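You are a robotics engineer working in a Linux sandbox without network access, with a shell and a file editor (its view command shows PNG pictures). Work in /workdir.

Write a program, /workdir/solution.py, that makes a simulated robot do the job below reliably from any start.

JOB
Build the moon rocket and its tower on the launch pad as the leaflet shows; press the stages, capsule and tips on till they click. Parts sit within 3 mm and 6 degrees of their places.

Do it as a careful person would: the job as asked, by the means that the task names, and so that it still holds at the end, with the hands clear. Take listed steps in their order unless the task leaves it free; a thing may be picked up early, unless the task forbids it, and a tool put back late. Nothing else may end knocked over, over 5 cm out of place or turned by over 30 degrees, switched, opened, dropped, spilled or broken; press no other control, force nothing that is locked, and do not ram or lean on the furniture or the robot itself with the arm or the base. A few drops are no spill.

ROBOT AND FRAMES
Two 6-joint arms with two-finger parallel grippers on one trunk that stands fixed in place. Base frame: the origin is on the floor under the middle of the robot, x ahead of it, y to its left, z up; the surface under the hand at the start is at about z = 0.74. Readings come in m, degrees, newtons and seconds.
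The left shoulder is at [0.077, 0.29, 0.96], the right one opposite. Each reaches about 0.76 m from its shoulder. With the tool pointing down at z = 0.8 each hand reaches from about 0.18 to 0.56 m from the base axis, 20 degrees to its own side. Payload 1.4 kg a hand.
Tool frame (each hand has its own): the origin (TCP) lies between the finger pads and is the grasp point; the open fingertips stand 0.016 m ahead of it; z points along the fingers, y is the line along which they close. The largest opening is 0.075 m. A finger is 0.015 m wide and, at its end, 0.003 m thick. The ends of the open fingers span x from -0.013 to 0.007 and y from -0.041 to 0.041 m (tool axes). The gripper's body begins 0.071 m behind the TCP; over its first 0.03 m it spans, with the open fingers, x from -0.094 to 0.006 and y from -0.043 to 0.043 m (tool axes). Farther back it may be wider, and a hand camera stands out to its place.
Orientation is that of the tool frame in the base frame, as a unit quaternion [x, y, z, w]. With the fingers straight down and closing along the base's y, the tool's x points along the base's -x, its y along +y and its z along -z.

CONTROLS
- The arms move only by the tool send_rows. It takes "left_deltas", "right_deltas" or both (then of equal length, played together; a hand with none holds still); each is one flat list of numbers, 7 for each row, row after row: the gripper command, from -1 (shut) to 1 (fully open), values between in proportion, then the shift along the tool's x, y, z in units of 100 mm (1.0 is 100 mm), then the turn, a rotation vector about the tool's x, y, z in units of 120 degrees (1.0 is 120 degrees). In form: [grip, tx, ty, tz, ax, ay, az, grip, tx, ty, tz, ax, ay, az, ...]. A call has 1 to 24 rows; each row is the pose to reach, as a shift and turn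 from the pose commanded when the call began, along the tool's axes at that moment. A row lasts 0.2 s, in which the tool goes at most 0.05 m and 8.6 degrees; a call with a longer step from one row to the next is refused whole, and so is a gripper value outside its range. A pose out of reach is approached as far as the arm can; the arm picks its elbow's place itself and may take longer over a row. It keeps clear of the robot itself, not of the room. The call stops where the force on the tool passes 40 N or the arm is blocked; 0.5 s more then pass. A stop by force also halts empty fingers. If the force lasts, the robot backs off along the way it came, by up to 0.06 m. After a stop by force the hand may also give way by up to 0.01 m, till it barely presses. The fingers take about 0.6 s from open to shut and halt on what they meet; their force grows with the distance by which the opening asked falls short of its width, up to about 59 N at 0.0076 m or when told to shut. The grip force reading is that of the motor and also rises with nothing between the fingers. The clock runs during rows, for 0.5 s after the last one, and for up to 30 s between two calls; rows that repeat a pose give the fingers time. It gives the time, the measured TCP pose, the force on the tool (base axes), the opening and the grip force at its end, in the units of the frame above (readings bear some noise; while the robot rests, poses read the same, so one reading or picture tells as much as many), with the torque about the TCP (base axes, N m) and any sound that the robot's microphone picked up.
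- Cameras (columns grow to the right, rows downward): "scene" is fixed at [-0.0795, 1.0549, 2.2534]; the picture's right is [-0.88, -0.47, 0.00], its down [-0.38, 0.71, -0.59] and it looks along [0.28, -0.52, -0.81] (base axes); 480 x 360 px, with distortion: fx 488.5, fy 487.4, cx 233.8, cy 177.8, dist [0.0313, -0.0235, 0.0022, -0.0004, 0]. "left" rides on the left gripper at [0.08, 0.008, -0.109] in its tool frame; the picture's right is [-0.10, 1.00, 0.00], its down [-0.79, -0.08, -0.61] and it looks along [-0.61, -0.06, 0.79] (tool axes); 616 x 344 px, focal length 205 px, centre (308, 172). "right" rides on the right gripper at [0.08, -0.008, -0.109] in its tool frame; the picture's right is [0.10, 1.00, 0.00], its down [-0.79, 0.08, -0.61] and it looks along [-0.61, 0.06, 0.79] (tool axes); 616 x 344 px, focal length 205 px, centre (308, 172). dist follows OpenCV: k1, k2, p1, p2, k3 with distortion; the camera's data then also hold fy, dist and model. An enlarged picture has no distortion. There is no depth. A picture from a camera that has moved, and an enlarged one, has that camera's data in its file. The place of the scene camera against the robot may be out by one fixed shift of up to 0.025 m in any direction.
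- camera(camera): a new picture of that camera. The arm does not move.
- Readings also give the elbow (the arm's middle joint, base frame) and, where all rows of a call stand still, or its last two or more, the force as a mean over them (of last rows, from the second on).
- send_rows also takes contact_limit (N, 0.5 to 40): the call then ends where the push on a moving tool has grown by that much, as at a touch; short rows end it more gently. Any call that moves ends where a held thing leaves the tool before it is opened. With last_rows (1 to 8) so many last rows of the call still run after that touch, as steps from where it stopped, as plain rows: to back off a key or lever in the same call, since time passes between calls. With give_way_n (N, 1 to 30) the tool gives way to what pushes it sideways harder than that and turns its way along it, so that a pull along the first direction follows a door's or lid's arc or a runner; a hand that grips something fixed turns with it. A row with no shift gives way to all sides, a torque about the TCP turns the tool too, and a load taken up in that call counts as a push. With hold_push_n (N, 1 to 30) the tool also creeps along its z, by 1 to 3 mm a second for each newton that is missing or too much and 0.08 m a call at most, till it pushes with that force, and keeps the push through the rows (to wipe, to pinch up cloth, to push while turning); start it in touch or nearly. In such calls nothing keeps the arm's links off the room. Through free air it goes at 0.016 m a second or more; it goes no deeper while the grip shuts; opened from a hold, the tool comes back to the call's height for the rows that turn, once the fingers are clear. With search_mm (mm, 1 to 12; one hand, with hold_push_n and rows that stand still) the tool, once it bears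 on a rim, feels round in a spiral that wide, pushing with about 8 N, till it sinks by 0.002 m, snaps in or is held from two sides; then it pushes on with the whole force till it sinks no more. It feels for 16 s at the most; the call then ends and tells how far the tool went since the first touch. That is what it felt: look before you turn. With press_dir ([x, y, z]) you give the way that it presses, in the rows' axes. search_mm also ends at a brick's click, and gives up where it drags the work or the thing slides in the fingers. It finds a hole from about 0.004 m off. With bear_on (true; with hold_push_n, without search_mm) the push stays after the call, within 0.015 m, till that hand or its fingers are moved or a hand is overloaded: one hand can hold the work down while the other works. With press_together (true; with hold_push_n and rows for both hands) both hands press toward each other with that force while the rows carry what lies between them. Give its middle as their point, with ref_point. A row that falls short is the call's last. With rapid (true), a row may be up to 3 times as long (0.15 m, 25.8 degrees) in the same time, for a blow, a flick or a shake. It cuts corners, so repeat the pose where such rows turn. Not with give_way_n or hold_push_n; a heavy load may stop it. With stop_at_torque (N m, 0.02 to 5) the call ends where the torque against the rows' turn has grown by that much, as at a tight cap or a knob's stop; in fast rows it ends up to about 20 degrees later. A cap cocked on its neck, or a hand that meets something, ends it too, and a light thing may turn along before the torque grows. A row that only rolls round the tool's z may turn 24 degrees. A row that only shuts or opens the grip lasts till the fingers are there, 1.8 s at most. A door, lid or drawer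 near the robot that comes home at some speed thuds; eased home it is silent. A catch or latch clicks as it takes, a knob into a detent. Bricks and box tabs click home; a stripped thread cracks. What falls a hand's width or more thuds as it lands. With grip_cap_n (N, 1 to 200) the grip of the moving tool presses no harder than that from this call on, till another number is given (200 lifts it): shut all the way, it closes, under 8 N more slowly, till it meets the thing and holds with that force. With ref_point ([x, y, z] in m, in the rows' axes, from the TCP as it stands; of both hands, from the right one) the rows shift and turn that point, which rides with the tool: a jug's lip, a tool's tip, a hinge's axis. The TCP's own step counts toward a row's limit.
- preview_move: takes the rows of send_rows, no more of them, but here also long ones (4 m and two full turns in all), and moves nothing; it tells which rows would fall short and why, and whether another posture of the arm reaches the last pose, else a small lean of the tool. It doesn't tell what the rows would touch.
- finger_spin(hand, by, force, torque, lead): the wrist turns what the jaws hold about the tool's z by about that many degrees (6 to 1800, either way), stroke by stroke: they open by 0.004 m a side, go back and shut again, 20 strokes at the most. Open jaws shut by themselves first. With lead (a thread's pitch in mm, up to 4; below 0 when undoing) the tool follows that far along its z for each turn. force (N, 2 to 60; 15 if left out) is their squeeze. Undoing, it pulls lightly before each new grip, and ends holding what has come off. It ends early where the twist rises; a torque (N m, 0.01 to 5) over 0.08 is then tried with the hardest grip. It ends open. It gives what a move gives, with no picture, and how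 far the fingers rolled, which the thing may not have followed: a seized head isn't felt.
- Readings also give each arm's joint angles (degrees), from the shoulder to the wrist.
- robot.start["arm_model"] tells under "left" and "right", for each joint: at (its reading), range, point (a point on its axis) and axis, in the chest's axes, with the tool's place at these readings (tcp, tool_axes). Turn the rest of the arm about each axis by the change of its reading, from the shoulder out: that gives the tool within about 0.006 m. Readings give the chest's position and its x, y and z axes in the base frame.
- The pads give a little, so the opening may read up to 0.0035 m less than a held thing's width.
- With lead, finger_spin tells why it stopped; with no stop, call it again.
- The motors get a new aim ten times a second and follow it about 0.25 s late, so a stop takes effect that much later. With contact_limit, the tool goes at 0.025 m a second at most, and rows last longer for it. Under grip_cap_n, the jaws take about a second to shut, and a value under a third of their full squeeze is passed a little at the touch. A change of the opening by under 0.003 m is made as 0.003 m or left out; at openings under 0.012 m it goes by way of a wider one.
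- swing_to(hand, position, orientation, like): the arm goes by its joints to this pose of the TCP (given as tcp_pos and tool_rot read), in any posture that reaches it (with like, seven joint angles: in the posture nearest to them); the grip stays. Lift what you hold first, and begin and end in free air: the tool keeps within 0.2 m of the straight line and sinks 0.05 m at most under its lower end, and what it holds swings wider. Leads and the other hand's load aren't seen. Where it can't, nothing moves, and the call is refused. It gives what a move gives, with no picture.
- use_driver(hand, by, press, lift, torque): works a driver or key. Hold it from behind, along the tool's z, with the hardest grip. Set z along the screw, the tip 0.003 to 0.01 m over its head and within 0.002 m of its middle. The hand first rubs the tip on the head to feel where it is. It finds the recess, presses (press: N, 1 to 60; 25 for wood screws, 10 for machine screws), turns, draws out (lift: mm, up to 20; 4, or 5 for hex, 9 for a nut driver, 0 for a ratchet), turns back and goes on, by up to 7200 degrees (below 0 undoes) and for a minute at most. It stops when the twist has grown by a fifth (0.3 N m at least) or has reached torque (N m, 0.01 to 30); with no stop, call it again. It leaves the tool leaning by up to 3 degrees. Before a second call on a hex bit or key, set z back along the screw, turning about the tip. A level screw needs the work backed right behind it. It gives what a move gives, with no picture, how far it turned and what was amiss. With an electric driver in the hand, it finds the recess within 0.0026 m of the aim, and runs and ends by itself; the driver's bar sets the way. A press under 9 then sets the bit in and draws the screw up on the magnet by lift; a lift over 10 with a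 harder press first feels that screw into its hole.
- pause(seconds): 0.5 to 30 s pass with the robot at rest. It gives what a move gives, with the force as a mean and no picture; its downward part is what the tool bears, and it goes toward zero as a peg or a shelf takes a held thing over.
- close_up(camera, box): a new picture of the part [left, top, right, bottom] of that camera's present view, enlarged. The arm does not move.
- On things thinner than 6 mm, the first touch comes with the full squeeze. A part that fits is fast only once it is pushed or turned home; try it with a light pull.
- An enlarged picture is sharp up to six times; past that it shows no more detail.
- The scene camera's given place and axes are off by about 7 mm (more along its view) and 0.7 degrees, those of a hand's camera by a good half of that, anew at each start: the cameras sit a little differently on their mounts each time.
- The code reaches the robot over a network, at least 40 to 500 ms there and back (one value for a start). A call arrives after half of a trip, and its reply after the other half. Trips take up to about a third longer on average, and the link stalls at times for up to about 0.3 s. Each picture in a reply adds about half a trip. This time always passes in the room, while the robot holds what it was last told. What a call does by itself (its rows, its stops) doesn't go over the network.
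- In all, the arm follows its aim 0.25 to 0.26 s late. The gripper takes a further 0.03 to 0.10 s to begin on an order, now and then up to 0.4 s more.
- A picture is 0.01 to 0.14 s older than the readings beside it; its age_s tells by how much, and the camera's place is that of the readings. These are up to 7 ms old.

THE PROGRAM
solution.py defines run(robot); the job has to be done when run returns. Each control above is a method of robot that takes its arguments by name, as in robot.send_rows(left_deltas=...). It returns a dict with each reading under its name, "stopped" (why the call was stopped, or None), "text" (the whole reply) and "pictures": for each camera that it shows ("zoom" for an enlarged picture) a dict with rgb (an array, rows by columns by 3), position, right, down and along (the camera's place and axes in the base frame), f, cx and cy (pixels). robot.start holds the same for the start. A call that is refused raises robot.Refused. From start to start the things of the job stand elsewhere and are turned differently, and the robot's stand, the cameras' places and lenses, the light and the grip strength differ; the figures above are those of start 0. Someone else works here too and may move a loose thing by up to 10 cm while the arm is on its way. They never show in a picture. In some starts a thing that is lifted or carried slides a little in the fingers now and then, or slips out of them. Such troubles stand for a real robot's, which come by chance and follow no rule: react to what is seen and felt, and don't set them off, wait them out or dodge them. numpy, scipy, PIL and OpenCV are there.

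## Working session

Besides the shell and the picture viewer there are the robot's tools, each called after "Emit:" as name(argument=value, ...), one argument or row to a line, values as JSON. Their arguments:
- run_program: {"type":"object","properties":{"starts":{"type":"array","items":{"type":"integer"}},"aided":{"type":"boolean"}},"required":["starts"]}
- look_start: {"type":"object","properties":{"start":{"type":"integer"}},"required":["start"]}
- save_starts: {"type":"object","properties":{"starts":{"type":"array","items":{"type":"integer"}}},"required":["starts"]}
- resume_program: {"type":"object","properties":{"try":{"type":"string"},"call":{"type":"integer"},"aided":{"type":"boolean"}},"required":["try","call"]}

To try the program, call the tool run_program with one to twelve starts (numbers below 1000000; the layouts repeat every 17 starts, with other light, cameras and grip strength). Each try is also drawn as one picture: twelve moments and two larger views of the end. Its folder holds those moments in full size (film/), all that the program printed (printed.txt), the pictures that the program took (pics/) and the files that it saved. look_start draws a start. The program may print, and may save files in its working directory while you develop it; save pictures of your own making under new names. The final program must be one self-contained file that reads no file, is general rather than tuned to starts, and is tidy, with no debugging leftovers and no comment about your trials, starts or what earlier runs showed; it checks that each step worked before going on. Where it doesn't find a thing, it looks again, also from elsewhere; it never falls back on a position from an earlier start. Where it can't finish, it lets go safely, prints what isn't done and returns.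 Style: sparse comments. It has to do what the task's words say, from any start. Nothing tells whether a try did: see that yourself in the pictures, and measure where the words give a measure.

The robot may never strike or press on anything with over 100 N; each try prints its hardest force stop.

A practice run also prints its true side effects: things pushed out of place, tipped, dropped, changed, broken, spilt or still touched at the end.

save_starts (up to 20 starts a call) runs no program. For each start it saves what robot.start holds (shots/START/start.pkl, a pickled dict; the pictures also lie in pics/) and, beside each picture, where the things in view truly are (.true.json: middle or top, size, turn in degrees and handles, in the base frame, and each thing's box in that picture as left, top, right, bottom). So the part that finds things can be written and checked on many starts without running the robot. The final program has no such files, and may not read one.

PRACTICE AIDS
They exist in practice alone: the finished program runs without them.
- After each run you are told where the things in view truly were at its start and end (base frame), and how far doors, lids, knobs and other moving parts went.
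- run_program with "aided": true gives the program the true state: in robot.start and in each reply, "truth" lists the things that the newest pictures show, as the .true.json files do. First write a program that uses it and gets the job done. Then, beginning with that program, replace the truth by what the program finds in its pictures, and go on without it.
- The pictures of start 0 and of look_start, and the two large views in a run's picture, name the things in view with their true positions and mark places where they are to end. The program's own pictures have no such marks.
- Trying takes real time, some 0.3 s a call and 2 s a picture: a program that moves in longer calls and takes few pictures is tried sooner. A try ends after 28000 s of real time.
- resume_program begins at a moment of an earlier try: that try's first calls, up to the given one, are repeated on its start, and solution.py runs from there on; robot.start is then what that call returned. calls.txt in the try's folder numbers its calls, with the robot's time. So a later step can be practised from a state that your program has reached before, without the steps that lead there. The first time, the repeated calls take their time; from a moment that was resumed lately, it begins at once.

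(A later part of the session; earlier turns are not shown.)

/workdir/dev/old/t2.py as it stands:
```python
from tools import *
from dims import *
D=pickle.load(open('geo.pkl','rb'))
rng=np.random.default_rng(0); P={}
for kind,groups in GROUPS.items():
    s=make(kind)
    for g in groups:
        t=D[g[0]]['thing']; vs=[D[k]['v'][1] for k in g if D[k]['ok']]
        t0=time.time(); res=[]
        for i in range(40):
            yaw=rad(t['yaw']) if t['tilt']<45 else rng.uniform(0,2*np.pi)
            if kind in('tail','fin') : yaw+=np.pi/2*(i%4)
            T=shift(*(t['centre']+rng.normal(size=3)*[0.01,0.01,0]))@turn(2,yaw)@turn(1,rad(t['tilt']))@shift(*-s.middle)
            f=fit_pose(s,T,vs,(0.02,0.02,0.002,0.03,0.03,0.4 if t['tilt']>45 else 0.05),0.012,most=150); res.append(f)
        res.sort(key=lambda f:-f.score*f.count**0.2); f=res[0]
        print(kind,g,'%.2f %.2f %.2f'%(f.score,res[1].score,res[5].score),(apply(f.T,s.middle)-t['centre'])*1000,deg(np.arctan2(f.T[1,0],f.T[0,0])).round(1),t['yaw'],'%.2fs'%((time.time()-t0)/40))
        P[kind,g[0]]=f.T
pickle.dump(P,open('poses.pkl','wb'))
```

```bash
cd /workdir/dev; cat kin.py; cat vis.py
```

```text
import numpy as np
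from scipy.spatial.transform import Rotation as Rot

rad, deg = np.radians, np.degrees
norm = np.linalg.norm
EX, EY, EZ = np.eye(3)
MM = 0.001


def unit(v):
    v = np.asarray(v, float)
    return v / np.maximum(norm(v, axis=-1, keepdims=True), 1e-12)


def rotv(v):
    return Rot.from_rotvec(np.asarray(v, float)).as_matrix()


def logr(R):
    return Rot.from_matrix(R).as_rotvec()


def turn(axis, angle):
    """Rotation (4x4) about the coordinate axis 0, 1 or 2; the angle may be an array."""
    angle = np.asarray(angle, float)
    T = np.zeros(angle.shape + (4, 4))
    i, j = (axis + 1) % 3, (axis + 2) % 3
    T[..., axis, axis] = T[..., 3, 3] = 1
    T[..., i, i] = T[..., j, j] = np.cos(angle)
    T[..., j, i] = np.sin(angle)
    T[..., i, j] = -np.sin(angle)
    return T


def pose(R=None, p=(0, 0, 0)):
    R, p = np.eye(3) if R is None else np.asarray(R), np.asarray(p, float)
    T = np.zeros(np.broadcast_shapes(R.shape[:-2], p.shape[:-1]) + (4, 4))
    T[..., :3, :3], T[..., :3, 3], T[..., 3, 3] = R, p, 1
    return T


def shift(x=0.0, y=0.0, z=0.0):
    return pose(None, np.stack(np.broadcast_arrays(x, y, z), -1))


def inv(T):
    Rt = np.swapaxes(T[..., :3, :3], -1, -2)
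    return pose(Rt, -(Rt @ T[..., :3, 3:])[..., 0])


def apply(T, P):
    return np.asarray(P) @ np.swapaxes(T[..., :3, :3], -1, -2) + (T[..., None, :3, 3] if T.ndim > 2 else T[:3, 3])


def twist(v):
    return pose(rotv(v[3:]), v[:3])


def gap(A, B):
    """Shift and rotation vector, in world axes, that take the pose A to B."""
    return np.r_[B[:3, 3] - A[:3, 3], logr(B[:3, :3] @ A[:3, :3].T)]


def moved(T, v):
    return pose(rotv(v[3:]) @ T[:3, :3], T[:3, 3] + v[:3])


def frame_z(z, x_hint, p):
    z = unit(z)
    y = unit(np.cross(z, x_hint))
    return pose(np.stack([np.cross(y, z), y, z + 0 * y], -1), p)


def wrap(a, period=2 * np.pi):
    return (a + period / 2) % period - period / 2


UPPER, FORE, FORE_OFF, WRIST, TOOL, TOOL_OFF = 0.264, 0.245, 0.06, 0.0737, 0.1666, 0.044
BASE = {'left': np.array([0.06, 0.3, 0.96]), 'right': np.array([0.06, -0.3, 0.96])}
SIDE = {'left': 1, 'right': -1}
Q_MIN, Q_MAX = rad([-148, -88, 16, -88, -88, -118]), rad([148, 118, 175, 88, 88, 118])
AXES = (2, 1, 1, 1, 0, 2)
LINKS = [shift(0.02), shift(z=UPPER), shift(-FORE_OFF, 0, FORE), shift(z=WRIST), shift(z=TOOL), shift(TOOL_OFF)]


def frames(hand, q):
    """Frames of the six joints (yaw, shoulder, elbow, pitch, side, roll) and of the TCP."""
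    T, out = pose(None, BASE[hand]), []
    for j in range(6):
        T = T @ turn(AXES[j], q[..., j])
        out.append(T)
        T = T @ LINKS[j]
    return out + [T]


def fk(hand, q):
    return frames(hand, q)[-1]


def jacobian(hand, q, point=None):
    F = frames(hand, q)
    point = F[6][:3, 3] if point is None else point
    axes = np.array([F[j][:3, AXES[j]] for j in range(6)])
    return np.vstack([np.cross(axes, point - np.array([f[:3, 3] for f in F[:6]])).T, axes.T])


def ik(hand, T):
    """Joint angles, elbow up; NaN where the pose is out of reach."""
    z = T[..., :3, 2]
    w = T[..., :3, 3] - TOOL_OFF * T[..., :3, 0] - TOOL * z - BASE[hand]
    yaw = np.arctan2(w[..., 1], w[..., 0])
    ahead = z[..., 0] * np.cos(yaw) + z[..., 1] * np.sin(yaw)
    side = np.arcsin(np.clip(z[..., 0] * np.sin(yaw) - z[..., 1] * np.cos(yaw), -1, 1))
    pitch = wrap(np.arctan2(ahead, z[..., 2]) - 2.2) + 2.2
    r = np.hypot(w[..., 0], w[..., 1]) - 0.02 - WRIST * np.sin(pitch)
    h = w[..., 2] - WRIST * np.cos(pitch)
    fore = np.hypot(FORE, FORE_OFF)
    c = (r * r + h * h - UPPER ** 2 - fore ** 2) / (2 * UPPER * fore)
    bend = np.where(np.abs(c) <= 1, np.arccos(np.clip(c, -1, 1)), np.nan)
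    shoulder = np.arctan2(r, h) - np.arctan2(fore * np.sin(bend), UPPER + fore * c)
    elbow = bend + np.arctan2(FORE_OFF, FORE)
    M = inv(turn(2, yaw) @ turn(1, pitch) @ turn(0, side)) @ T
    return np.stack([yaw, shoulder, elbow, pitch - shoulder - elbow, side, np.arctan2(M[..., 1, 0], M[..., 0, 0])], -1)


def joint_room(q):
    return np.nan_to_num(np.minimum(q - Q_MIN, Q_MAX - q), nan=-1).min(-1)


def read_joints(reply, hand):
    """Joint angles from the joint readings and the finer TCP reading together."""
    s, a = SIDE[hand], reply[hand + '_joint angles']
    q = rad([-s * a[0], a[1], a[3], a[4], s * (90 - a[5]), -s * a[6]])
    T = pose(Rot.from_quat(reply[hand + '_tool_rot']).as_matrix(), reply[hand + '_tcp_pos'])
    weight = np.repeat([10.0, 0.5], 3)
    A = np.vstack([jacobian(hand, q) * weight[:, None], np.eye(6)])
    return q + np.linalg.lstsq(A, np.r_[gap(fk(hand, q), T) * weight, np.zeros(6)], rcond=None)[0]


LINK_MASS = np.array([0, 1.47, 0.98, 0.47, 0.4, 0.8])
PLAY = rad([0.19, 0.04, 0.04, 0.08, 0.06, 0.03])
MOUNT = {'left': twist([0.0796, 0.0087, -0.1102, -0.4963, -0.5476, 1.602]),
         'right': twist([0.0802, -0.0074, -0.1096, -0.5335, -0.4836, 1.4146])}


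def weight_torque(hand, q):
    F = frames(hand, q)
    P = np.stack([f[..., :3, 3] for f in F[:6]], -2)
    axes = np.stack([f[..., :3, k] for f, k in zip(F, AXES)], -2)
    centres = (P + np.roll(P, -1, -2)) / 2
    centres[..., 4, :] = P[..., 4, :] + 0.02 * F[5][..., :3, 2]
    centres[..., 5, :] = P[..., 4, :] + 0.07 * F[5][..., :3, 2] + 0.01 * F[5][..., :3, 0]
    beyond = np.triu(np.ones((6, 6))) * LINK_MASS
    lever = beyond @ centres - beyond.sum(1)[:, None] * P
    return 9.81 * (lever[..., 0] * axes[..., 1] - lever[..., 1] * axes[..., 0])


class Calibration:
    """Where an arm's camera truly is, given the readings; fitted to camera poses seen on the mat's grid.

    The unknowns: shift and turn of the arm's base, joint offsets, camera mount, sag under weight, play."""
    MEAN = np.r_[0, 0, -0.003, 0, rad(-0.8), 0, np.zeros(12), rad([0, 0.045, 0.05, 0.33, 0.75, 0.5]), -0.85 * PLAY]
    SPREAD = np.r_[0.02, 0.006, 0.004, rad([0.3, 0.6, 2.5]), rad([0.01, 0.5, 0.5, 2.2, 1.8, 1.8]), [0.004] * 3,
                   rad([0.5, 0.7, 0.7]), rad([0.001, 0.01, 0.03, 0.08, 0.15, 0.4]), rad([0.05, 0.02, 0.02, 0.02, 0.03, 0.02])]
    NOISE = np.r_[0.0004, 0.0005, 0.0004, rad([0.07, 0.07, 0.09])]

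    def __init__(self, hand):
        self.hand, self.seen = hand, []
        self.mean, self.p, self.cov = self.MEAN.copy(), self.MEAN.copy(), np.diag(self.SPREAD ** 2)

    def base(self):
        return shift(*BASE[self.hand]) @ twist(self.p[:6]) @ shift(*-BASE[self.hand])

    def mount(self):
        return MOUNT[self.hand] @ twist(self.p[12:18])

    def bend(self, q, play=0):
        return self.p[6:12] + self.p[18:24] * weight_torque(self.hand, q) + self.p[24:30] * play

    def camera(self, q, play=0):
        return self.base() @ fk(self.hand, q + self.bend(q, play)) @ self.mount()

    def slopes(self, q, play, C):
        J = jacobian(self.hand, q, C[:3, 3])
        base = np.eye(6)
        base[:3, 3:] = np.cross(np.eye(3), C[:3, 3] - BASE[self.hand]).T
        return np.hstack([base, J, np.kron(np.eye(2), C[:3, :3]), J * weight_torque(self.hand, q), J * play])

    def doubt(self, q):
        """How far, in m, what the camera sees at 0.2 m may be misplaced; the shift of the whole grid aside."""
        J = self.slopes(q, 0, self.camera(q))
        return norm(np.sqrt(np.diag(J @ self.cov @ J.T)) * np.repeat([1, 0.2], 3))

    def fit(self):
        for with_y in (0, 0, 1, 1) if len(self.seen) < 8 else (1, 1):
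            H = np.diag(self.SPREAD ** -2.0)
            g = H @ (self.mean - self.p)
            rows = []
            for q, play, seen, x_period in self.seen:
                C = self.camera(q, play)
                rows.append((gap(C, seen), self.slopes(q, play, C), x_period))
            centre = np.angle(sum(np.exp(2j * np.pi * e[1] / 0.01) for e, _, _ in rows)) / (2 * np.pi) * 0.01
            for e, J, x_period in rows:
                e[0], e[1] = wrap(e[0], x_period), wrap(e[1] - centre, 0.01) + centre
                w = self.NOISE ** -2.0 * np.r_[1, with_y, 1, 1, 1, 1]
                if len(rows) > 7:
                    w = w / np.sqrt(1 + (e / self.NOISE / 4) ** 2)
                H += (J.T * w) @ J
                g += J.T @ (w * e)
            self.cov = np.linalg.inv(H)
            self.p = self.p + self.cov @ g
import cv2
from kin import *

MAT_Z = 0.748


class View:
    """A picture with its pinhole, the camera's pose T and the bodies near the lens that hide things."""

    def __init__(self, picture, T):
        self.rgb, self.T = np.ascontiguousarray(picture['rgb']), T
        self.f, self.c = float(picture['f']), np.array([picture['cx'], picture['cy']], float) - 0.5
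        self.h, self.w = self.rgb.shape[:2]
        self.near, self.cache = [], {}

    def blurred(self, step):
        level = int(round(np.log2(step) * 1.5))
        if level not in self.cache:
            self.cache[level] = cv2.GaussianBlur(self.rgb.astype(np.float32), (0, 0), 0.7 * 2 ** (level / 1.5))
        return self.cache[level]

    def pix(self, Pc):
        return Pc[..., :2] / np.maximum(Pc[..., 2:], 1e-3) * self.f + self.c

    def project(self, P):
        return self.pix((np.asarray(P) - self.T[:3, 3]) @ self.T[:3, :3])

    def rays(self, uv):
        uv = np.asarray(uv, float)
        return np.concatenate([(uv - self.c) / self.f, np.ones(uv.shape[:-1] + (1,))], -1)

    def on_plane(self, uv, z):
        d = self.rays(uv) @ self.T[:3, :3].T
        return self.T[:3, 3] + d * ((z - self.T[2, 3]) / d[..., 2:])


def green_mask(rgb):
    f = cv2.GaussianBlur(rgb, (0, 0), 1.5).astype(np.float32) + 4
    r, g, b = f[..., 0], f[..., 1], f[..., 2]
    return (g > 1.1 * r) & (g > 0.98 * b) & (g > 25)


def ridge_points(view, sigma=1.1):
    g = np.log(view.rgb.astype(np.float32) @ np.float32([0.45, 0.35, 0.2]) + 12)
    g = cv2.GaussianBlur(g, (0, 0), sigma)
    gy, gx = np.gradient(g)
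    gxx = cv2.Sobel(g, cv2.CV_32F, 2, 0, ksize=3) / 4
    gyy = cv2.Sobel(g, cv2.CV_32F, 0, 2, ksize=3) / 4
    gxy = cv2.Sobel(g, cv2.CV_32F, 1, 1, ksize=3) / 4
    half = np.hypot((gxx - gyy) / 2, gxy)
    low = (gxx + gyy) / 2 - half
    ang = 0.5 * np.arctan2(-2 * gxy, gyy - gxx)
    nx, ny = np.cos(ang), np.sin(ang)
    t = -(gx * nx + gy * ny) / np.minimum(low, -1e-6)
    mask = cv2.erode(green_mask(view.rgb).astype(np.uint8), np.ones((5, 5), np.uint8)) > 0
    mask[:3] = mask[-3:] = mask[:, :3] = mask[:, -3:] = False
    ok = mask & (low < -0.004) & (np.abs(t) < 0.55) & (np.abs(low + 2 * half) < -0.6 * low)
    v, u = np.nonzero(ok)
    uv = np.c_[u + (t * nx)[ok], v + (t * ny)[ok]]
    a = view.rays(uv)
    b = np.c_[-ny[ok], nx[ok], np.zeros(len(u))]
    n = np.cross(a, b)
    return a, n / np.linalg.norm(n, axis=1)[:, None], -low[ok], np.full(len(u), view.f)


def grid_pose(views, T0, debug=False):
    """Camera pose from the mat's grid, whose lines are taken to lie at whole centimetres of x and y."""
    ray, nrm, power, f = (np.concatenate(x) for x in zip(*[ridge_points(v) for v in views]))
    R, p = T0[:3, :3].copy(), T0[:3, 3].copy()
    d = ray @ R.T
    steep = -d[:, 2] / np.linalg.norm(d, axis=1)
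    pitch_px = 0.01 * f * steep ** 2 / (p[2] - MAT_Z) * (ray ** 2).sum(1) ** 0.5
    keep = np.nonzero((steep > 0.2) & (pitch_px > 4))[0]
    if len(keep) < 300:
        return None
    keep = keep[np.argsort(-np.minimum(power[keep], np.percentile(power[keep], 60)) * np.random.default_rng(0).random(len(keep)))[:9000]]
    ray, nrm, power, f, pitch_px = ray[keep], nrm[keep], power[keep], f[keep], pitch_px[keep]
    idx = np.arange(len(ray))
    w0 = np.minimum(power / np.median(power), 3)
    for scale in (0.15, 0.12, 0.1, 0.08, 0.06, 0.05, 0.05, 0.04, 0.04, 0.04):
        n = nrm @ R.T
        axis = (np.abs(n[:, 0]) < np.abs(n[:, 1])).astype(int)
        along = np.eye(3)[1 - axis]
        e = (n * along).sum(1)
        J = np.cross(n, along)
        w = w0 / (1 + (e / scale) ** 2) ** 2
        R = rotv(-np.linalg.solve((J.T * w) @ J + 1e-3 * np.eye(3), J.T @ (w * e))) @ R
    good = np.abs(e) < 0.15
    ray, power, f, axis, w0, pitch_px = ray[good], power[good], f[good], axis[good], w0[good], pitch_px[good]
    idx = np.arange(len(ray))
    if min((axis == 0).sum(), (axis == 1).sum()) < 100:
        return None
    d = ray @ R.T
    flat = d[:, :2] / -d[:, 2:]
    h0 = p[2] - MAT_Z
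    wp = w0 * np.minimum(pitch_px, 12)
    sample = flat[::max(1, len(flat) // 150)]
    near = np.exp(-((flat[None] - sample[:, None]) ** 2).sum(2) * (h0 / 0.06) ** 2)
    dens = np.minimum(near @ (wp * (axis == 0)), near @ (wp * (axis == 1)))
    centre = sample[np.argmax(dens)]
    dist = np.linalg.norm(flat - centre, axis=1) * h0
    wl = wp * np.exp(-(dist / 0.06) ** 2)
    hs = h0 + np.arange(-0.035, 0.035, 0.001)
    coord = (flat - centre)[idx, axis]
    sel = wl > 0.02
    wave = np.exp(2j * np.pi * hs[:, None] * coord[sel] / 0.01) * wl[sel]
    S = np.stack([wave[:, axis[sel] == k].sum(1) for k in (0, 1)], 1)
    best = np.argmax(np.abs(S).sum(1))
    h = hs[best]
    at = p[:2] + centre * h
    shift = -np.angle(S[best]) / (2 * np.pi) * 0.01 - at
    p = np.r_[p[:2] + (shift + 0.005) % 0.01 - 0.005, MAT_Z + h]
    for reach in (0.05, 0.06, 0.08, 0.1, 0.13, 0.17, 0.22, 0.3, 1, 1, 1):
        d = ray @ R.T
        s = (MAT_Z - p[2]) / d[:, 2]
        X = p + d * s[:, None]
        x = X[idx, axis]
        e = (x + 0.005) % 0.01 - 0.005
        g = np.eye(3)[axis] - EZ * (d[idx, axis] / d[:, 2])[:, None]
        J = np.c_[g, np.cross(X - p, g)]
        px = np.linalg.norm(g, axis=1) * s / f
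        sig = np.minimum(0.0015, px * 0.7 + (0.0006 if reach < 1 else 0.00005))
        w = w0 * (dist < reach) / (1 + (e / sig) ** 2) ** 2 / px ** 2
        H = (J.T * w) @ J
        step = -np.linalg.solve(H + np.diag([1e2] * 3 + [1e3] * 3), J.T @ (w * e))
        p, R = p + step[:3], rotv(step[3:]) @ R
    wrap = np.round((T0[:2, 3] - p[:2]) / 0.01) * 0.01
    p[:2] += wrap
    x = x + wrap[axis]
    inl = np.abs(e) < np.minimum(0.001, px + 0.0001)
    phase, contrast = [], []
    for k in (0, 1):
        line = np.round(x / 0.01).astype(int) % 5
        m = np.array([np.sum((power * inl * (axis == k))[line == i]) for i in range(5)])
        o = np.argsort(-m)
        phase.append(o[0]); contrast.append(m[o[0]] / (m[o[1]] + 1e-9))
    info = dict(share=np.average(inl, weights=w0), n=int(inl.sum()), phase=np.array(phase), contrast=np.array(contrast),
                sd=np.sqrt(np.diag(np.linalg.inv(H))), rms=np.sqrt(np.mean((e / px)[inl] ** 2)))
    return pose(R, p), info
```

```bash
cd /workdir/dev; cat shapes.py; cat parts.py
```

```text
from vis import *
from scipy.spatial import ConvexHull


class Shape:
    """A rigid body made of turned and flat-faced pieces, given in millimetres."""

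    def __init__(self):
        self.solids, self.cones, self.rows = [], [], []

    def line(self, a, b, n1, n2=None, step=2.0):
        a, b = np.array(a, float), np.array(b, float)
        k = max(1, int(round(norm(b - a) / step)))
        P = a + (b - a) * (np.arange(k)[:, None] + 0.5) / k
        self.rows.append(np.c_[P * MM, np.tile(np.r_[unit(b - a), unit(n1), unit(n1 if n2 is None else n2)], (k, 1))])
        return self

    def circle(self, r, z, n1, n2=None, at=(0, 0), keep=None, step=2.0):
        """n1 and n2 are the (outward, upward) normals of the faces that meet in the circle."""
        a = np.linspace(0, 2 * np.pi, max(16, int(2 * np.pi * r / step)), endpoint=False) + 0.05
        out = np.c_[np.cos(a), np.sin(a), 0 * a]
        P = out * r + (*at, z)
        rows = np.c_[P * MM, np.cross(EZ, out), unit(out * n1[0] + EZ * n1[1]), unit(out * (n2 or n1)[0] + EZ * (n2 or n1)[1])]
        self.rows.append(rows if keep is None else rows[keep(P)])
        return self

    def solid(self, points):
        planes = np.unique(np.round(ConvexHull(np.array(points, float) * MM).equations, 6), axis=0)
        self.solids.append((planes, np.array(points, float) * MM))
        return self

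    def lathe(self, profile, at=(0, 0), smooth=25, keep=None):
        """The profile runs from the bottom to the top as (radius, height) pairs."""
        p = np.array([(0, profile[0][1]), *profile, (0, profile[-1][1])], float)
        d = unit(np.diff(p, axis=0))
        n = np.c_[d[:, 1], -d[:, 0]]
        ring = np.c_[np.cos(np.arange(12) * np.pi / 6), np.sin(np.arange(12) * np.pi / 6)]
        piece = []
        for i in range(1, len(p) - 1):
            if d[i - 1] @ d[i] < np.cos(rad(smooth)):
                self.circle(p[i, 0], p[i, 1], tuple(n[i - 1]), tuple(n[i]), at, keep)
            if p[i + 1, 1] > p[i, 1]:
                self.cones.append(np.r_[at, p[i], p[i + 1]] * MM)
            piece.append(np.c_[ring * p[i, 0] + at, np.full(12, p[i, 1])])
            if i == len(p) - 2 or d[i - 1, 0] * d[i, 1] - d[i - 1, 1] * d[i, 0] < -1e-6:
                if np.ptp(np.vstack(piece)[:, 2]) > 0:
                    self.solid(np.vstack(piece))
                piece = piece[-1:]
        return self

    def prism(self, outline, axis, low, high, edges=True):
        """A convex outline, counter-clockwise about the given coordinate axis, drawn out along it."""
        ends = [np.roll(np.c_[np.full(len(outline), c), outline], axis, 1) for c in (low, high)]
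        e = np.eye(3)[axis]
        side = unit(np.cross(np.roll(ends[0], -1, 0) - ends[0], e))
        for i in range(len(outline) if edges else 0):
            self.line(ends[0][i], ends[1][i], side[i - 1], side[i])
            for V, n in zip(ends, (-e, e)):
                self.line(V[i], V[(i + 1) % len(V)], side[i], n)
        return self.solid(np.vstack(ends))

    def box(self, x0, x1, y0, y1, z0, z1, edges=True):
        return self.prism([(x0, y0), (x1, y0), (x1, y1), (x0, y1)], 2, z0, z1, edges)

    def loop(self, corners, z, n=EZ):
        for a, b in zip(corners, corners[1:] + corners[:1]):
            self.line((*a, z), (*b, z), n)
        return self

    def done(self):
        self.edges = np.vstack(self.rows) if self.rows else np.zeros((0, 12))
        self.cones = np.array(self.cones).reshape(-1, 6)
        self.planes = np.vstack([s[0] for s in self.solids]).astype(np.float32)
        self.first = np.cumsum([0] + [len(s[0]) for s in self.solids[:-1]])
        self.points = np.vstack([s[1] for s in self.solids])
        self.low, self.high = self.points.min(0), self.points.max(0)
        self.middle = (self.low + self.high) / 2
        self.radius = norm(self.points - self.middle, axis=1).max()
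        return self

    def hides(self, P, eye, slack=0.0004):
        """Which of the points lie behind the body as seen from the eye; all in the body's frame."""
        out = np.zeros(len(P), bool)
        d = P - eye
        t = np.clip((d @ (self.middle - eye)) / (d * d).sum(1), 0, 1)
        near = norm(eye + d * t[:, None] - self.middle, axis=1) < self.radius + max(0, -slack)
        if near.any():
            a = P[near].astype(np.float32) @ self.planes[:, :3].T + (self.planes[:, 3] + np.float32(slack))
            b = self.planes[:, :3] @ eye.astype(np.float32) + (self.planes[:, 3] + np.float32(slack))
            with np.errstate(divide='ignore', invalid='ignore'):
                t = a / (a - b)
            enter = np.maximum.reduceat(np.where(a > 0, np.where(b > 0, 2, t), 0), self.first, axis=1)
            leave = np.minimum.reduceat(np.where((b > 0) & (a <= 0), t, 1), self.first, axis=1)
            out[near] = (enter < leave).any(1)
        return out

    def outline(self, eye):
        """Points and directions of the edges and contours that face the eye."""
        E = self.edges
        to_eye = unit(eye - E[:, :3])
        facing = np.maximum((E[:, 6:9] * to_eye).sum(1), (E[:, 9:12] * to_eye).sum(1)) > 0.03
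        P, D = [E[facing, :3]], [E[facing, 3:6]]
        for x, y, r0, z0, r1, z1 in self.cones:
            c = (r0 + (r1 - r0) * (eye[2] - z0) / (z1 - z0)) / np.hypot(eye[0] - x, eye[1] - y)
            if abs(c) < 0.98:
                k = max(1, int(np.hypot(z1 - z0, r1 - r0) / 0.0015))
                for a in np.arctan2(eye[1] - y, eye[0] - x) + np.array([-1, 1]) * np.arccos(c):
                    A, B = (np.array([x + r * np.cos(a), y + r * np.sin(a), z]) for r, z in ((r0, z0), (r1, z1)))
                    P.append(A + (B - A) * (np.arange(k)[:, None] + 0.5) / k)
                    D.append(np.tile(unit(B - A), (k, 1)))
        return np.vstack(P), np.vstack(D)


def visible_outline(shape, T, view, others=(), most=400):
    eye = view.T[:3, 3]
    P, D = shape.outline(apply(inv(T), eye))
    W = apply(T, P)
    uv = view.project(W)
    keep = np.nonzero((uv > 3).all(1) & (uv < (view.w - 4, view.h - 4)).all(1) & ((W - eye) @ view.T[:3, 2] > 0.02))[0]
    keep = keep[np.linspace(0, len(keep) - 1, min(len(keep), 2 * most)).astype(int)]
    keep = keep[~shape.hides(P[keep], apply(inv(T), eye))]
    for other, To, *slack in (*others, *view.near):
        keep = keep[~other.hides(apply(inv(To), W[keep]), apply(inv(To), eye), *slack)]
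    keep = keep[np.linspace(0, len(keep) - 1, min(len(keep), most)).astype(int)]
    return P[keep], D[keep]


def edge_profiles(view, uv, n, reach):
    """Edge strength along each normal, within reach pixels either way; also the step between samples."""
    step = max(1.0, reach / 7)
    image = view.blurred(step)
    k = np.arange(-int(np.ceil(reach / step)) - 2, int(np.ceil(reach / step)) + 3) * step
    at = (uv[:, None] + n[:, None] * k[:, None]).astype(np.float32)
    side = (n[:, None, ::-1] * (1, -1) * 1.3 * step).astype(np.float32)
    v = sum(cv2.remap(image, at + s * side, None, cv2.INTER_LINEAR, borderMode=cv2.BORDER_REPLICATE) for s in (-1, 0, 1)) / 3
    level = cv2.blur(v, (7, 1), borderType=cv2.BORDER_REPLICATE)[:, 1:-1] + 18
    g = (v[:, 2:] - v[:, :-2]) / level
    mean = g.mean(2)
    return np.sqrt(mean ** 2 + 3 * ((g - mean[..., None]) ** 2).sum(2)), k[1:-1], step


def find_edges(view, uv, n, reach):
    """Offsets and strengths of the three best edges on each normal."""
    g, k, step = edge_profiles(view, uv, n, reach)
    a, b, c = g[:, :-2], g[:, 1:-1], g[:, 2:]
    peak = np.where((b >= a) & (b > c), b, 0)
    offset = k[1:-1] + step * 0.5 * (a - c) / np.minimum(a - 2 * b + c, -1e-6)
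    best = np.argsort(-peak, axis=1)[:, :3]
    peak, offset = np.take_along_axis(peak, best, 1), np.take_along_axis(offset, best, 1)
    power = peak ** 2 / (peak ** 2 + 0.07 ** 2) * np.sqrt(peak / (peak.max(1, keepdims=True) + 1e-6))
    return np.where(peak > 0, offset, 0), power


def edge_rows(shape, T, view, P, D):
    W = apply(T, P)
    uv = view.project(W)
    tangent = view.project(W + 1e-4 * D @ T[:3, :3].T) - uv
    n = unit(tangent)[:, ::-1] * (1, -1)
    Pc = apply(inv(view.T), W)
    g = np.c_[n, -(n * Pc[:, :2]).sum(1) / Pc[:, 2]] * (view.f / Pc[:, 2:]) @ view.T[:3, :3].T
    seen = np.clip(norm(tangent, axis=1) / 1e-4 * Pc[:, 2] / view.f, 0, 1)
    return uv, n, np.c_[g, np.cross(W - apply(T, shape.middle), g)], seen


class Fit:
    def __init__(self, T, score, count, cov):
        self.T, self.score, self.count, self.cov = T, score, count, cov


def fit_pose(shape, T, views, spread=(0.01,) * 3 + (0.2,) * 3, reach=0.005, others=(), most=300, axes=None, fine=2.5):
    """Moves the shape till its outline lies on the pictures' edges. spread: how far the first guess may be out."""
    T0, centre = T, shape.middle
    A = np.kron(np.eye(2), np.eye(3) if axes is None else axes)
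    prior = A @ np.diag(np.asarray(spread, float) ** -2) @ A.T
    scale = [v.f / norm(apply(T, centre) - v.T[:3, 3]) for v in views]
    steps = max(1, int(np.ceil(np.log(max(reach * max(scale) / fine, 1.01)) / np.log(1.7))))
    H, hit, count = prior, 0.0, 0.0
    for it in range(steps + 2):
        if it in (0, 2, steps):
            samples = [visible_outline(shape, T, v, others, most if it >= steps else most // 2) for v in views]
        J, offset, power, width, seen = [], [], [], [], []
        for v, (P, D), s in zip(views, samples, scale):
            if len(P) > 5:
                px = max(fine, reach * s / 1.7 ** it) if it < steps else fine
                uv, n, rows, w = edge_rows(shape, T, v, P, D)
                o, p = find_edges(v, uv, n, px)
                J.append(rows), offset.append(o), power.append(p), width.append(np.full(len(P), px)), seen.append(w)
        if not J:
            return Fit(T0, 0.0, 0, np.linalg.inv(prior))
        J, offset, power, width, seen = map(np.concatenate, (J, offset, power, width, seen))
        back = gap(T @ shift(*centre), T0 @ shift(*centre))
        x = np.zeros(6)
        for narrow in (0.6, 0.4, 0.28, 0.22):
            sigma = width * narrow
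            like = power * np.exp(-0.5 * ((offset - (J @ x)[:, None]) / sigma[:, None]) ** 2)
            total = like.sum(1)
            w = seen * total / (total + 0.15) / (sigma ** 2 + 0.5) / 6
            H = prior + (J.T * w) @ J
            x = np.linalg.solve(H, prior @ back + J.T @ (w * (like * offset).sum(1) / (total + 1e-9)))
        T = moved(T @ shift(*centre), x) @ shift(*-centre)
        hit = (power * np.exp(-0.5 * ((offset - (J @ x)[:, None]) / 0.8) ** 2)).max(1) @ seen
        count = seen.sum()
    return Fit(T, hit / max(count, 1), count, np.linalg.inv(H))
from shapes import *
from functools import lru_cache

UPWARD, DOWNWARD, OUTWARD = (0, 1), (0, -1), (1, 0)
PINS = [(x, y) for x in (-36, 36) for y in (-17, 17)]
SOCKET = (78, 50)


def square(x, y, half):
    return [(x - half, y - half), (x + half, y - half), (x + half, y + half), (x - half, y + half)]


def peg(radius, foot, top, chamfer):
    return [(radius, foot), (radius, top - chamfer), (radius - chamfer, top)]


def pad_shape():
    s = Shape().box(-99.4, 99.4, -74.7, 74.7, -15.4, 0).box(-11, 11, -5.1, 5.1, 0, 10.5).circle(28.1, 0, UPWARD)
    for at in PINS:
        s.lathe([(4, 0), (4, 11.4)], at)
    for y in (-66, 66):
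        s.line((-99, y, 0), (99, y, 0), EZ)
    return s.prism(square(*SOCKET, 15.85), 2, 0, 13.6).loop(square(*SOCKET, 11.4), 13.6)


def tail_shape():
    def whole(P):
        return (np.abs(P[:, 0]) > 2.3) | (P[:, 2] < 18)
    s = Shape().lathe([(22, 0), (22, 48)], keep=whole).circle(22, 8, OUTWARD).circle(19.9, 48, UPWARD, keep=whole)
    for y in (-1, 1):
        for x in (-2.25, 2.25):
            s.line((x, y * 21.9, 18), (x, y * 21.9, 48), y * EY).line((x, y * 21.9, 48), (x, y * 19, 48), EZ, step=0.6)
        s.line((-2.25, y * 21.9, 18), (2.25, y * 21.9, 18), y * EY, step=1)
    return s


def fin_shape():
    s = Shape().prism([(-13.1, 0), (26, 0), (26, 22.7), (-1.6, 55), (-13.1, 55)], 0, -2, 2)
    s.lathe([(4, 18), (4, 35)], (0, -22), keep=lambda P: P[:, 1] < -18.6).box(-2, 2, -19, -13, 18, 35, False)
    for x in (-1, 1):
        for z, n in ((18, -EZ), (35, EZ)):
            s.line((2 * x, -18.5, z), (2 * x, -13.1, z), x * EX, n, step=1)
    return s


def booster_shape():
    s = Shape()
    for y in (-17, 17):
        s.lathe([(11, 0), (7.5, 12), (12.5, 12), (12.5, 122), *peg(6, 122, 137, 1.5)], (0, y))
    return s.box(-2.5, 2.5, -5, 5, 30, 40, False).box(-2.5, 2.5, -5, 5, 92, 102, False)


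def first_shape():
    s = Shape().lathe([(17.2, 0), (18.8, 1.6), (18.8, 10), (22, 10), (22, 84), *peg(12, 84, 110, 2)])
    return s.circle(22, 30.5, OUTWARD).circle(22, 37, OUTWARD)


def yoke_shape():
    s = Shape().lathe([(22, 0), (22, 14)]).circle(13.8, 14, UPWARD).circle(13.8, 0, DOWNWARD)
    for at in PINS:
        s.lathe([(12.5, 0), (12.5, 4)], at).circle(7.7, 4, UPWARD, at=at).circle(7.7, 0, DOWNWARD, at=at)
    return s


def tip_shape():
    return Shape().lathe([(12.5, 0), (12.5, 13), (10.7, 21.2), (7, 29), (1.2, 35)]).circle(7.2, 0, DOWNWARD)


def second_shape():
    s = Shape().lathe([(22, 0), (22, 14), (17.5, 26), (17.5, 46), *peg(8, 46, 55, 1)])
    return s.circle(17.5, 34, OUTWARD).circle(17.5, 38, OUTWARD).circle(13.2, 0, DOWNWARD)


def capsule_shape():
    return Shape().lathe([(17.5, 0), (17.5, 11), (7.5, 27), *peg(3.5, 27, 34, 1)])


def spike_shape():
    return Shape().lathe([(7.5, 0), (7.5, 16), (4, 21), (1, 31)], smooth=30)


def tower_shape():
    return Shape().box(-11, 11, -11, 11, 0, 170)


FIN_STAND = Shape().box(-8.7, -2.9, -7.8, 26, 0, 10.2).box(2.9, 8.7, -7.8, 26, 0, 10.2).done()
TOWER_STAND = Shape().box(-16, 16, -16, 16, 0, 13.5).done()

FINGER_OUTER = [(5.4, 2.9, 16), (6, 7.7, -12.5), (5.9, 25.5, -55)]
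FINGER_INNER = [(5.4, 1.2, 16), (-7.6, 1.2, 20.3), (-24.1, 1.2, 0), (-36.7, 1.5, -20), (-59.2, 4.2, -35)]


@lru_cache(8)
def gripper_shape(width):
    """The fingers as their own camera sees them, and the body behind them."""
    s = Shape().box(-95, 9, -width / MM / 2 - 30, width / MM / 2 + 30, -110, -60, False)
    for side in (-1, 1):
        outer, inner = ((np.array(line) + (0, width / MM / 2, 0)) * (1, side, 1) for line in (FINGER_OUTER, FINGER_INNER))
        for line in (outer, inner):
            for a, b in zip(line, line[1:]):
                s.line(a, b, EX, step=1.5 if a[2] > -5 else 3)
        face = np.c_[np.full(3, 6), np.full(3, side * width / MM / 2), outer[:, 2]]
        s.solid([*outer[:2], *face[:2], *inner[:3], (-30, side * width / MM / 2, -12)])
        s.solid([*outer[1:], *face[1:], *inner[2:], (-90, side * width / MM / 2, -62), outer[2] - (0, 0, 12)])
    return s.done()
```

```bash
cd /workdir/dev; cat arm.py; cat tools.py; cat t2.py
```

```text
from parts import *

STIFFNESS = np.array([80.0, 80, 80, 10.5, 10.5, 10.5])
DRAG = rad([[-0.2, -0.85, -0.3, -0.35, -0.35, -0.4], [0.2, 0.5, 0.25, 0.35, 0.35, 0.4]])
OPEN = 0.075
WIDTH, HEIGHT, FOCAL = 616, 344, 205


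class Arm:
    """One arm, driven in joint space; q is where the joints are, aim where they are told to be."""

    def __init__(self, robot, hand):
        self.robot, self.hand = robot, hand
        self.cal, self.eye = Calibration(hand), MOUNT[hand]
        self.q = read_joints(robot.start, hand)
        self.aim, self.play = self.q.copy(), np.zeros(6)
        self.opening, self.width = OPEN, robot.start[hand + '_width']
        self.force, self.clicks, self.stopped = np.zeros(3), 0, None
        self.held, self.hold = None, None

    def tool(self, q=None):
        """The true pose of the TCP, now or at the given joint readings."""
        return (self.cal.camera(self.q, self.play) if q is None else self.cal.camera(q)) @ inv(self.eye)

    def joints(self, T):
        """Joint readings that bring the TCP to the true pose T."""
        q = ik(self.hand, inv(self.cal.base()) @ T @ (self.eye @ inv(self.cal.mount())))
        return q - self.cal.bend(q - self.cal.bend(q))

    def take(self, reply, path=()):
        for q in (*path, read_joints(reply, self.hand)):
            self.play = np.clip(self.play + (q - self.q) / PLAY, -1, 1)
            self.q = q
        self.width = reply[self.hand + '_width']
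        self.force = np.array(reply.get(self.hand + '_mean force', reply[self.hand + '_contact_force']))
        self.clicks += 'click' in reply['text'].lower()
        self.stopped = reply['stopped']

    def send(self, aims, opening=None, **options):
        """One row for each set of joint angles. False if the robot stopped on the way."""
        self.opening = self.opening if opening is None else float(np.clip(opening, 0, OPEN))
        aims = np.clip(aims, Q_MIN, Q_MAX)
        for chunk in np.array_split(aims, (len(aims) + 23) // 24):
            D = inv(fk(self.hand, self.aim)) @ fk(self.hand, chunk)
            rows = np.c_[np.full(len(D), 2 * self.opening / OPEN - 1), D[:, :3, 3] / 0.1, deg(logr(D[:, :3, :3])) / 120]
            reply = self.robot.send_rows(**{self.hand + '_deltas': rows.ravel().tolist()}, **options)
            far = np.abs(chunk[-1] - self.aim).max() > rad(4) and norm(reply[self.hand + '_contact_force']) < 5
            self.take(reply, chunk[:-1] + read_joints(reply, self.hand) - chunk[-1] if far and not reply['stopped'] else ())
            self.aim = self.q.copy() if self.stopped else chunk[-1]
            if self.stopped:
                return False
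        return True

    def follow(self, path, speed=0.04, opening=None, **options):
        """Along a polyline of joint angles, at so many m a row, easing in and out and allowing for friction."""
        nodes = np.vstack([self.q, path])
        dense = np.vstack([nodes[:1]] + [np.linspace(a, b, 13)[1:] for a, b in zip(nodes, nodes[1:])])
        T = fk(self.hand, dense)
        step = inv(T[:-1]) @ T[1:]
        length = np.maximum(norm(step[:, :3, 3], axis=1), norm(logr(step[:, :3, :3]), axis=1) * 0.04 / rad(7))
        along = np.r_[0, np.cumsum(length + 1e-9)]
        count = int(np.ceil(along[-1] / speed + 2))
        k = np.arange(count)
        pace = np.minimum(1, np.minimum((k + 0.7) / 2, (count - k - 0.5) / 2.5))
        at = np.cumsum(pace) / pace.sum() * along[-1]
        qs = np.stack([np.interp(at, along, column) for column in dense.T], 1)
        lead, aims = self.aim - self.q, []
        for a, b in zip(np.vstack([self.q, qs]), qs):
            wanted = np.where(b > a, DRAG[1], DRAG[0])
            lead = lead + (wanted - lead) * np.minimum(1, np.abs(b - a) / rad(0.05))
            aims.append(b + lead)
        return self.send(self.spaced(aims), opening, **options)

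    def spaced(self, aims):
        """The same aims, with rows put in where a step would be too long."""
        out = [self.aim]
        for aim in aims:
            step = gap(fk(self.hand, out[-1]), fk(self.hand, aim))
            n = int(max(norm(step[:3]) / 0.047, norm(step[3:]) / rad(8.1)) + 1)
            out += list(np.linspace(out[-1], aim, n + 1)[1:])
        return np.array(out[1:])

    def line(self, T, speed=0.02, opening=None, **options):
        A = self.tool()
        step = gap(A, T)
        count = int(norm(step[:3]) / 0.015) + 1
        path = self.joints(np.array([moved(A, step * k / count) for k in range(1, count + 1)]))
        return not np.isnan(path).any() and self.follow(path + self.slack(path[-1]), speed, opening, **options)

    def slack(self, q):
        """What a joint has to go beyond q for its link to get there."""
        return -self.cal.p[24:30] * np.sign(q - self.q)

    def grip(self, opening, rows=2):
        return self.send([self.aim] * rows, opening)

    def picture(self, centre=(WIDTH / 2, HEIGHT / 2), zoom=1.0):
        if zoom < 1.05:
            picture = self.robot.camera(camera=self.hand)['pictures'][self.hand]
        else:
            half = np.array([WIDTH, HEIGHT]) / zoom / 2
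            centre = np.clip(centre, half, (WIDTH, HEIGHT) - half)
            picture = self.robot.close_up(camera=self.hand, box=[*(centre - half).tolist(), *(centre + half).tolist()])['pictures']['zoom']
        view = View(picture, self.cal.camera(self.q, self.play))
        view.near = [(gripper_shape(self.width), view.T @ inv(self.eye), -0.0015)]
        return view

    def pixels(self, P, C=None):
        P = apply(inv(self.cal.camera(self.q, self.play) if C is None else C), P)
        return P[..., :2] / np.maximum(P[..., 2:], 0.01) * FOCAL + (WIDTH / 2, HEIGHT / 2)

    def look(self, P, margin=8, most=6.0):
        """The most enlarged picture that holds the points."""
        uv = np.clip(self.pixels(P), 0, (WIDTH, HEIGHT))
        low, high = uv.min(0) - margin, uv.max(0) + margin
        return self.picture((low + high) / 2, min(most, *((WIDTH, HEIGHT) / (high - low))))
from vis import *
import pickle,time,sys
sys.path.insert(0,'/workdir')
from mont import mont
np.set_printoptions(precision=2,suppress=True,linewidth=170)
def ortho(v,x0,x1,y0,y1,z,res):
    X,Y=np.meshgrid(np.arange(x1,x0,-res),np.arange(y1,y0,-res),indexing='ij')
    uv=v.project(np.stack([X,Y,X*0+z],-1)).astype(np.float32)
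    return cv2.remap(v.rgb,uv[...,0],uv[...,1],cv2.INTER_CUBIC)[:,:,::-1].copy()
def gridlines(im,x0,x1,y0,y1,res,step=0.1):
    for x in np.arange(np.ceil(x0/step)*step,x1,step):
        r=int(round((x1-x)/res)); cv2.line(im,(0,r),(im.shape[1],r),(255,0,255),1); cv2.putText(im,'%.2f'%x,(2,r-2),0,0.4,(255,0,0),1)
    for y in np.arange(np.ceil(y0/step)*step,y1,step):
        c=int(round((y1-y)/res)); cv2.line(im,(c,0),(c,im.shape[0]),(255,0,255),1); cv2.putText(im,'%.2f'%y,(c+2,12),0,0.4,(255,0,0),1)
    return im
def plane_view(v,F,u0,u1,w0,w1,res,step=0.01,gamma=0.7,lines=True):
    """rectify on the x-z plane of frame F: x to the right, z up"""
    U,W=np.meshgrid(np.arange(u0,u1,res),np.arange(w1,w0,-res))
    uv=v.project(apply(F,np.stack([U,U*0,W],-1))).astype(np.float32)
    im=cv2.remap(v.rgb,uv[...,0],uv[...,1],cv2.INTER_CUBIC)[:,:,::-1]
    im=np.ascontiguousarray((255*(im/255.)**gamma).astype(np.uint8)); o=im.copy()
    for x in np.arange(np.ceil(u0/step)*step,u1,step):
        c=int(round((x-u0)/res)); cv2.line(o,(c,0),(c,im.shape[0] if lines else 8),(255,0,255),1); cv2.putText(im,'%g'%round(x*1000),(c+1,10),0,0.35,(255,0,0),1)
    for z in np.arange(np.ceil(w0/step)*step,w1,step):
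        r=int(round((w1-z)/res)); cv2.line(o,(0,r),(im.shape[1] if lines else 8,r),(255,0,255),1); cv2.putText(im,'%g'%round(z*1000),(1,r-1),0,0.35,(255,0,0),1)
    return cv2.addWeighted(im,0.7,o,0.3,0)
from shapes import *
def draw(v,items,scale=1,gamma=0.8,others=()):
    im=np.ascontiguousarray((255*(v.rgb[:,:,::-1]/255.)**gamma).astype(np.uint8))
    if scale!=1: im=cv2.resize(im,None,fx=scale,fy=scale,interpolation=cv2.INTER_CUBIC)
    for k,(s,T) in enumerate(items):
        P,D=visible_outline(s,T,v,list(others)+[o for j,o in enumerate(items) if j!=k],1500)
        for p in (v.project(apply(T,P))+0.5)*scale-0.5: cv2.circle(im,(int(p[0]*16),int(p[1]*16)),10,(255,0,255),-1,cv2.LINE_AA,4)
    return im
from tools import *
from arm import *
import json,warnings
OUT={}
for s in (17,18,19,20,24,25):
    L=pickle.load(open(f'../runs/012_start{s}/log.pkl','rb')); cals={}
    for h in BASE:
        cal=cals[h]=Calibration(h); xs=[x for x in L if x['h']==h]; txt=''
        for rep in range(2):
          for x in xs:
            if 'G' in x: continue
            t0=time.time(); o=grid_pose(x['views'],cal.camera(x['q'],x['play']))
            txt+=' none' if o is None else ' %.2f/%d/%.1f'%(o[1]['share'],o[1]['n'],o[1]['contrast'][0])
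            if o and o[1]['share']>0.7:
                T=o[0]; T[0,3]-=0.01*o[1]['phase'][0]; x['G']=T; cal.seen.append((x['q'],x['play'],T,0.05)); cal.fit()
        E=[]
        for x in xs:
            C=cal.camera(x['q'],x['play'])
            if 'G' in x: e=gap(C,x['G']); e[:2]=wrap(e[:2],0.01); E.append(e); C=moved(C,e)
            for v in x['views']: v.T=C
        print(s,h,txt,'|',(np.abs(E).max(0)*[1e3,1e3,1e3,57,57,57]).round(2),(cal.p[:3]*1000).round(1),deg(cal.p[5]).round(1),'%.2fs'%(time.time()-t0))
    OUT[s]=(L,cals)
pickle.dump(OUT,open('survey.pkl','wb'))
L=OUT[17][0]
mont([np.ascontiguousarray(v.rgb[:,:,::-1]) for i in (0,2,4,6,9) for v in L[i]['views']],'../pics/a.png',4,0.6)
```

View /workdir/start0/pics/000_scene.png

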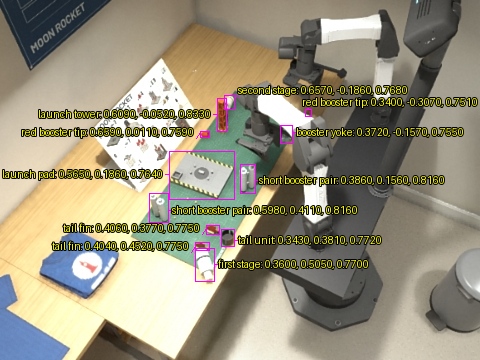

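```bash
cd /workdir; ls shots/0 shots/0/pics; cat shots/0/pics/*scene*.true.json | head -c 5000; ls runs; ls runs/012_start17; cat runs/012_start17/keys.txt; cat mont.py
```

```text
shots/0:
pics
start.pkl

shots/0/pics:
000_left.json
000_left.png
000_left.true.json
000_right.json
000_right.png
000_right.true.json
000_scene.json
000_scene.png
000_scene.true.json
{"time_s": 0.0, "things": [{"name": "launch pad", "centre": [0.565, 0.186, 0.764], "size": [0.2, 0.15, 0.032], "yaw": 5.0, "tilt": 0, "foot_top_z": [0.748, 0.78], "box": [169, 151, 234, 199]}, {"name": "tail unit", "centre": [0.343, 0.381, 0.772], "size": [0.044, 0.044, 0.048], "yaw": -170.0, "tilt": 0, "foot_top_z": [0.748, 0.796], "box": [221, 229, 234, 246]}, {"name": "tail fin", "centre": [0.406, 0.377, 0.775], "size": [0.008, 0.052, 0.055], "yaw": -88.0, "tilt": 0, "foot_top_z": [0.748, 0.803], "box": [206, 225, 219, 234]}, {"name": "short booster pair", "centre": [0.386, 0.156, 0.816], "size": [0.025, 0.059, 0.137], "yaw": -35.0, "tilt": 0, "foot_top_z": [0.748, 0.885], "box": [240, 164, 255, 193]}, {"name": "tail fin", "centre": [0.404, 0.452, 0.775], "size": [0.008, 0.052, 0.055], "yaw": -87.0, "tilt": 0, "foot_top_z": [0.748, 0.803], "box": [195, 242, 209, 250]}, {"name": "short booster pair", "centre": [0.598, 0.411, 0.816], "size": [0.025, 0.059, 0.137], "yaw": -99.0, "tilt": 0, "foot_top_z": [0.748, 0.885], "box": [149, 193, 168, 222]}, {"name": "booster yoke", "centre": [0.372, -0.157, 0.755], "size": [0.097, 0.059, 0.014], "yaw": -66.0, "tilt": 0, "foot_top_z": [0.748, 0.762], "box": [280, 125, 292, 143]}, {"name": "launch tower", "centre": [0.609, -0.052, 0.833], "size": [0.022, 0.022, 0.17], "yaw": -88.0, "tilt": 0, "foot_top_z": [0.748, 0.918], "box": [217, 98, 226, 131]}, {"name": "first stage",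 "centre": [0.36, 0.505, 0.77], "size": [0.044, 0.044, 0.11], "yaw": -134.0, "tilt": 90, "foot_top_z": [0.745, 0.794], "box": [195, 248, 214, 281]}, {"name": "red booster tip", "centre": [0.34, -0.307, 0.751], "size": [0.025, 0.025, 0.035], "yaw": -85.0, "tilt": 101, "foot_top_z": [0.736, 0.767], "box": [305, 109, 311, 116]}, {"name": "red booster tip", "centre": [0.642, -0.12, 0.759], "size": [0.025, 0.025, 0.035], "yaw": -95.0, "tilt": 101, "foot_top_z": [0.742, 0.777]}, {"name": "red booster tip", "centre": [0.659, 0.011, 0.759], "size": [0.025, 0.025, 0.035], "yaw": -23.0, "tilt": 101, "foot_top_z": [0.742, 0.777], "box": [200, 131, 209, 137]}, {"name": "red booster tip", "centre": [0.457, -0.273, 0.759], "size": [0.025, 0.025, 0.035], "yaw": 168.0, "tilt": 101, "foot_top_z": [0.741, 0.778]}, {"name": "second stage", "centre": [0.657, -0.186, 0.768], "size": [0.044, 0.044, 0.055], "yaw": -68.0, "tilt": 98, "foot_top_z": [0.741, 0.794], "box": [224, 95, 234, 109]}, {"name": "crew capsule", "centre": [0.52, -0.119, 0.765], "size": [0.035, 0.035, 0.034], "yaw": 49.0, "tilt": 0, "foot_top_z": [0.748, 0.782]}, {"name": "nose spike", "centre": [0.521, -0.032, 0.755], "size": [0.015, 0.015, 0.031], "yaw": -18.0, "tilt": 90, "foot_top_z": [0.747, 0.764]}]}002_start9
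003_start9
004_start9
005_start1
005_start4
005_start9
006_start1
006_start4
006_start9
007_start7
007_start8
008_start12
009_start9
010_start1
010_start4
010_start9
011_start1
012_start17
012_start18
012_start19
012_start20
012_start21
012_start22
012_start23
012_start24
012_start25
calls.txt
film
film.png
keys.txt
log.pkl
pics
printed.txt
solution.py
['stopped', 'text', 'taken', 'pictures']takenimport sys,cv2,numpy as np
def mont(files,out,cols=3,scale=1.0,label=True):
    ims=[cv2.imread(f) if isinstance(f,str) else f for f in files]
    ims=[cv2.resize(i,None,fx=scale,fy=scale,interpolation=cv2.INTER_AREA if scale<1 else cv2.INTER_CUBIC) if scale!=1 else i for i in ims]
    h=max(i.shape[0] for i in ims); w=max(i.shape[1] for i in ims)
    rows=(len(ims)+cols-1)//cols
    M=np.zeros((rows*h,cols*w,3),np.uint8)
    for k,i in enumerate(ims):
        r,c=divmod(k,cols); M[r*h:r*h+i.shape[0],c*w:c*w+i.shape[1]]=i
        if label and isinstance(files[k],str): cv2.putText(M,files[k].split('/')[-1][:-4],(c*w+3,r*h+14),0,0.45,(0,255,255),1)
    cv2.imwrite(out,M)
if __name__=='__main__':
    mont(sys.argv[4:],sys.argv[1],int(sys.argv[2]),float(sys.argv[3]))
```

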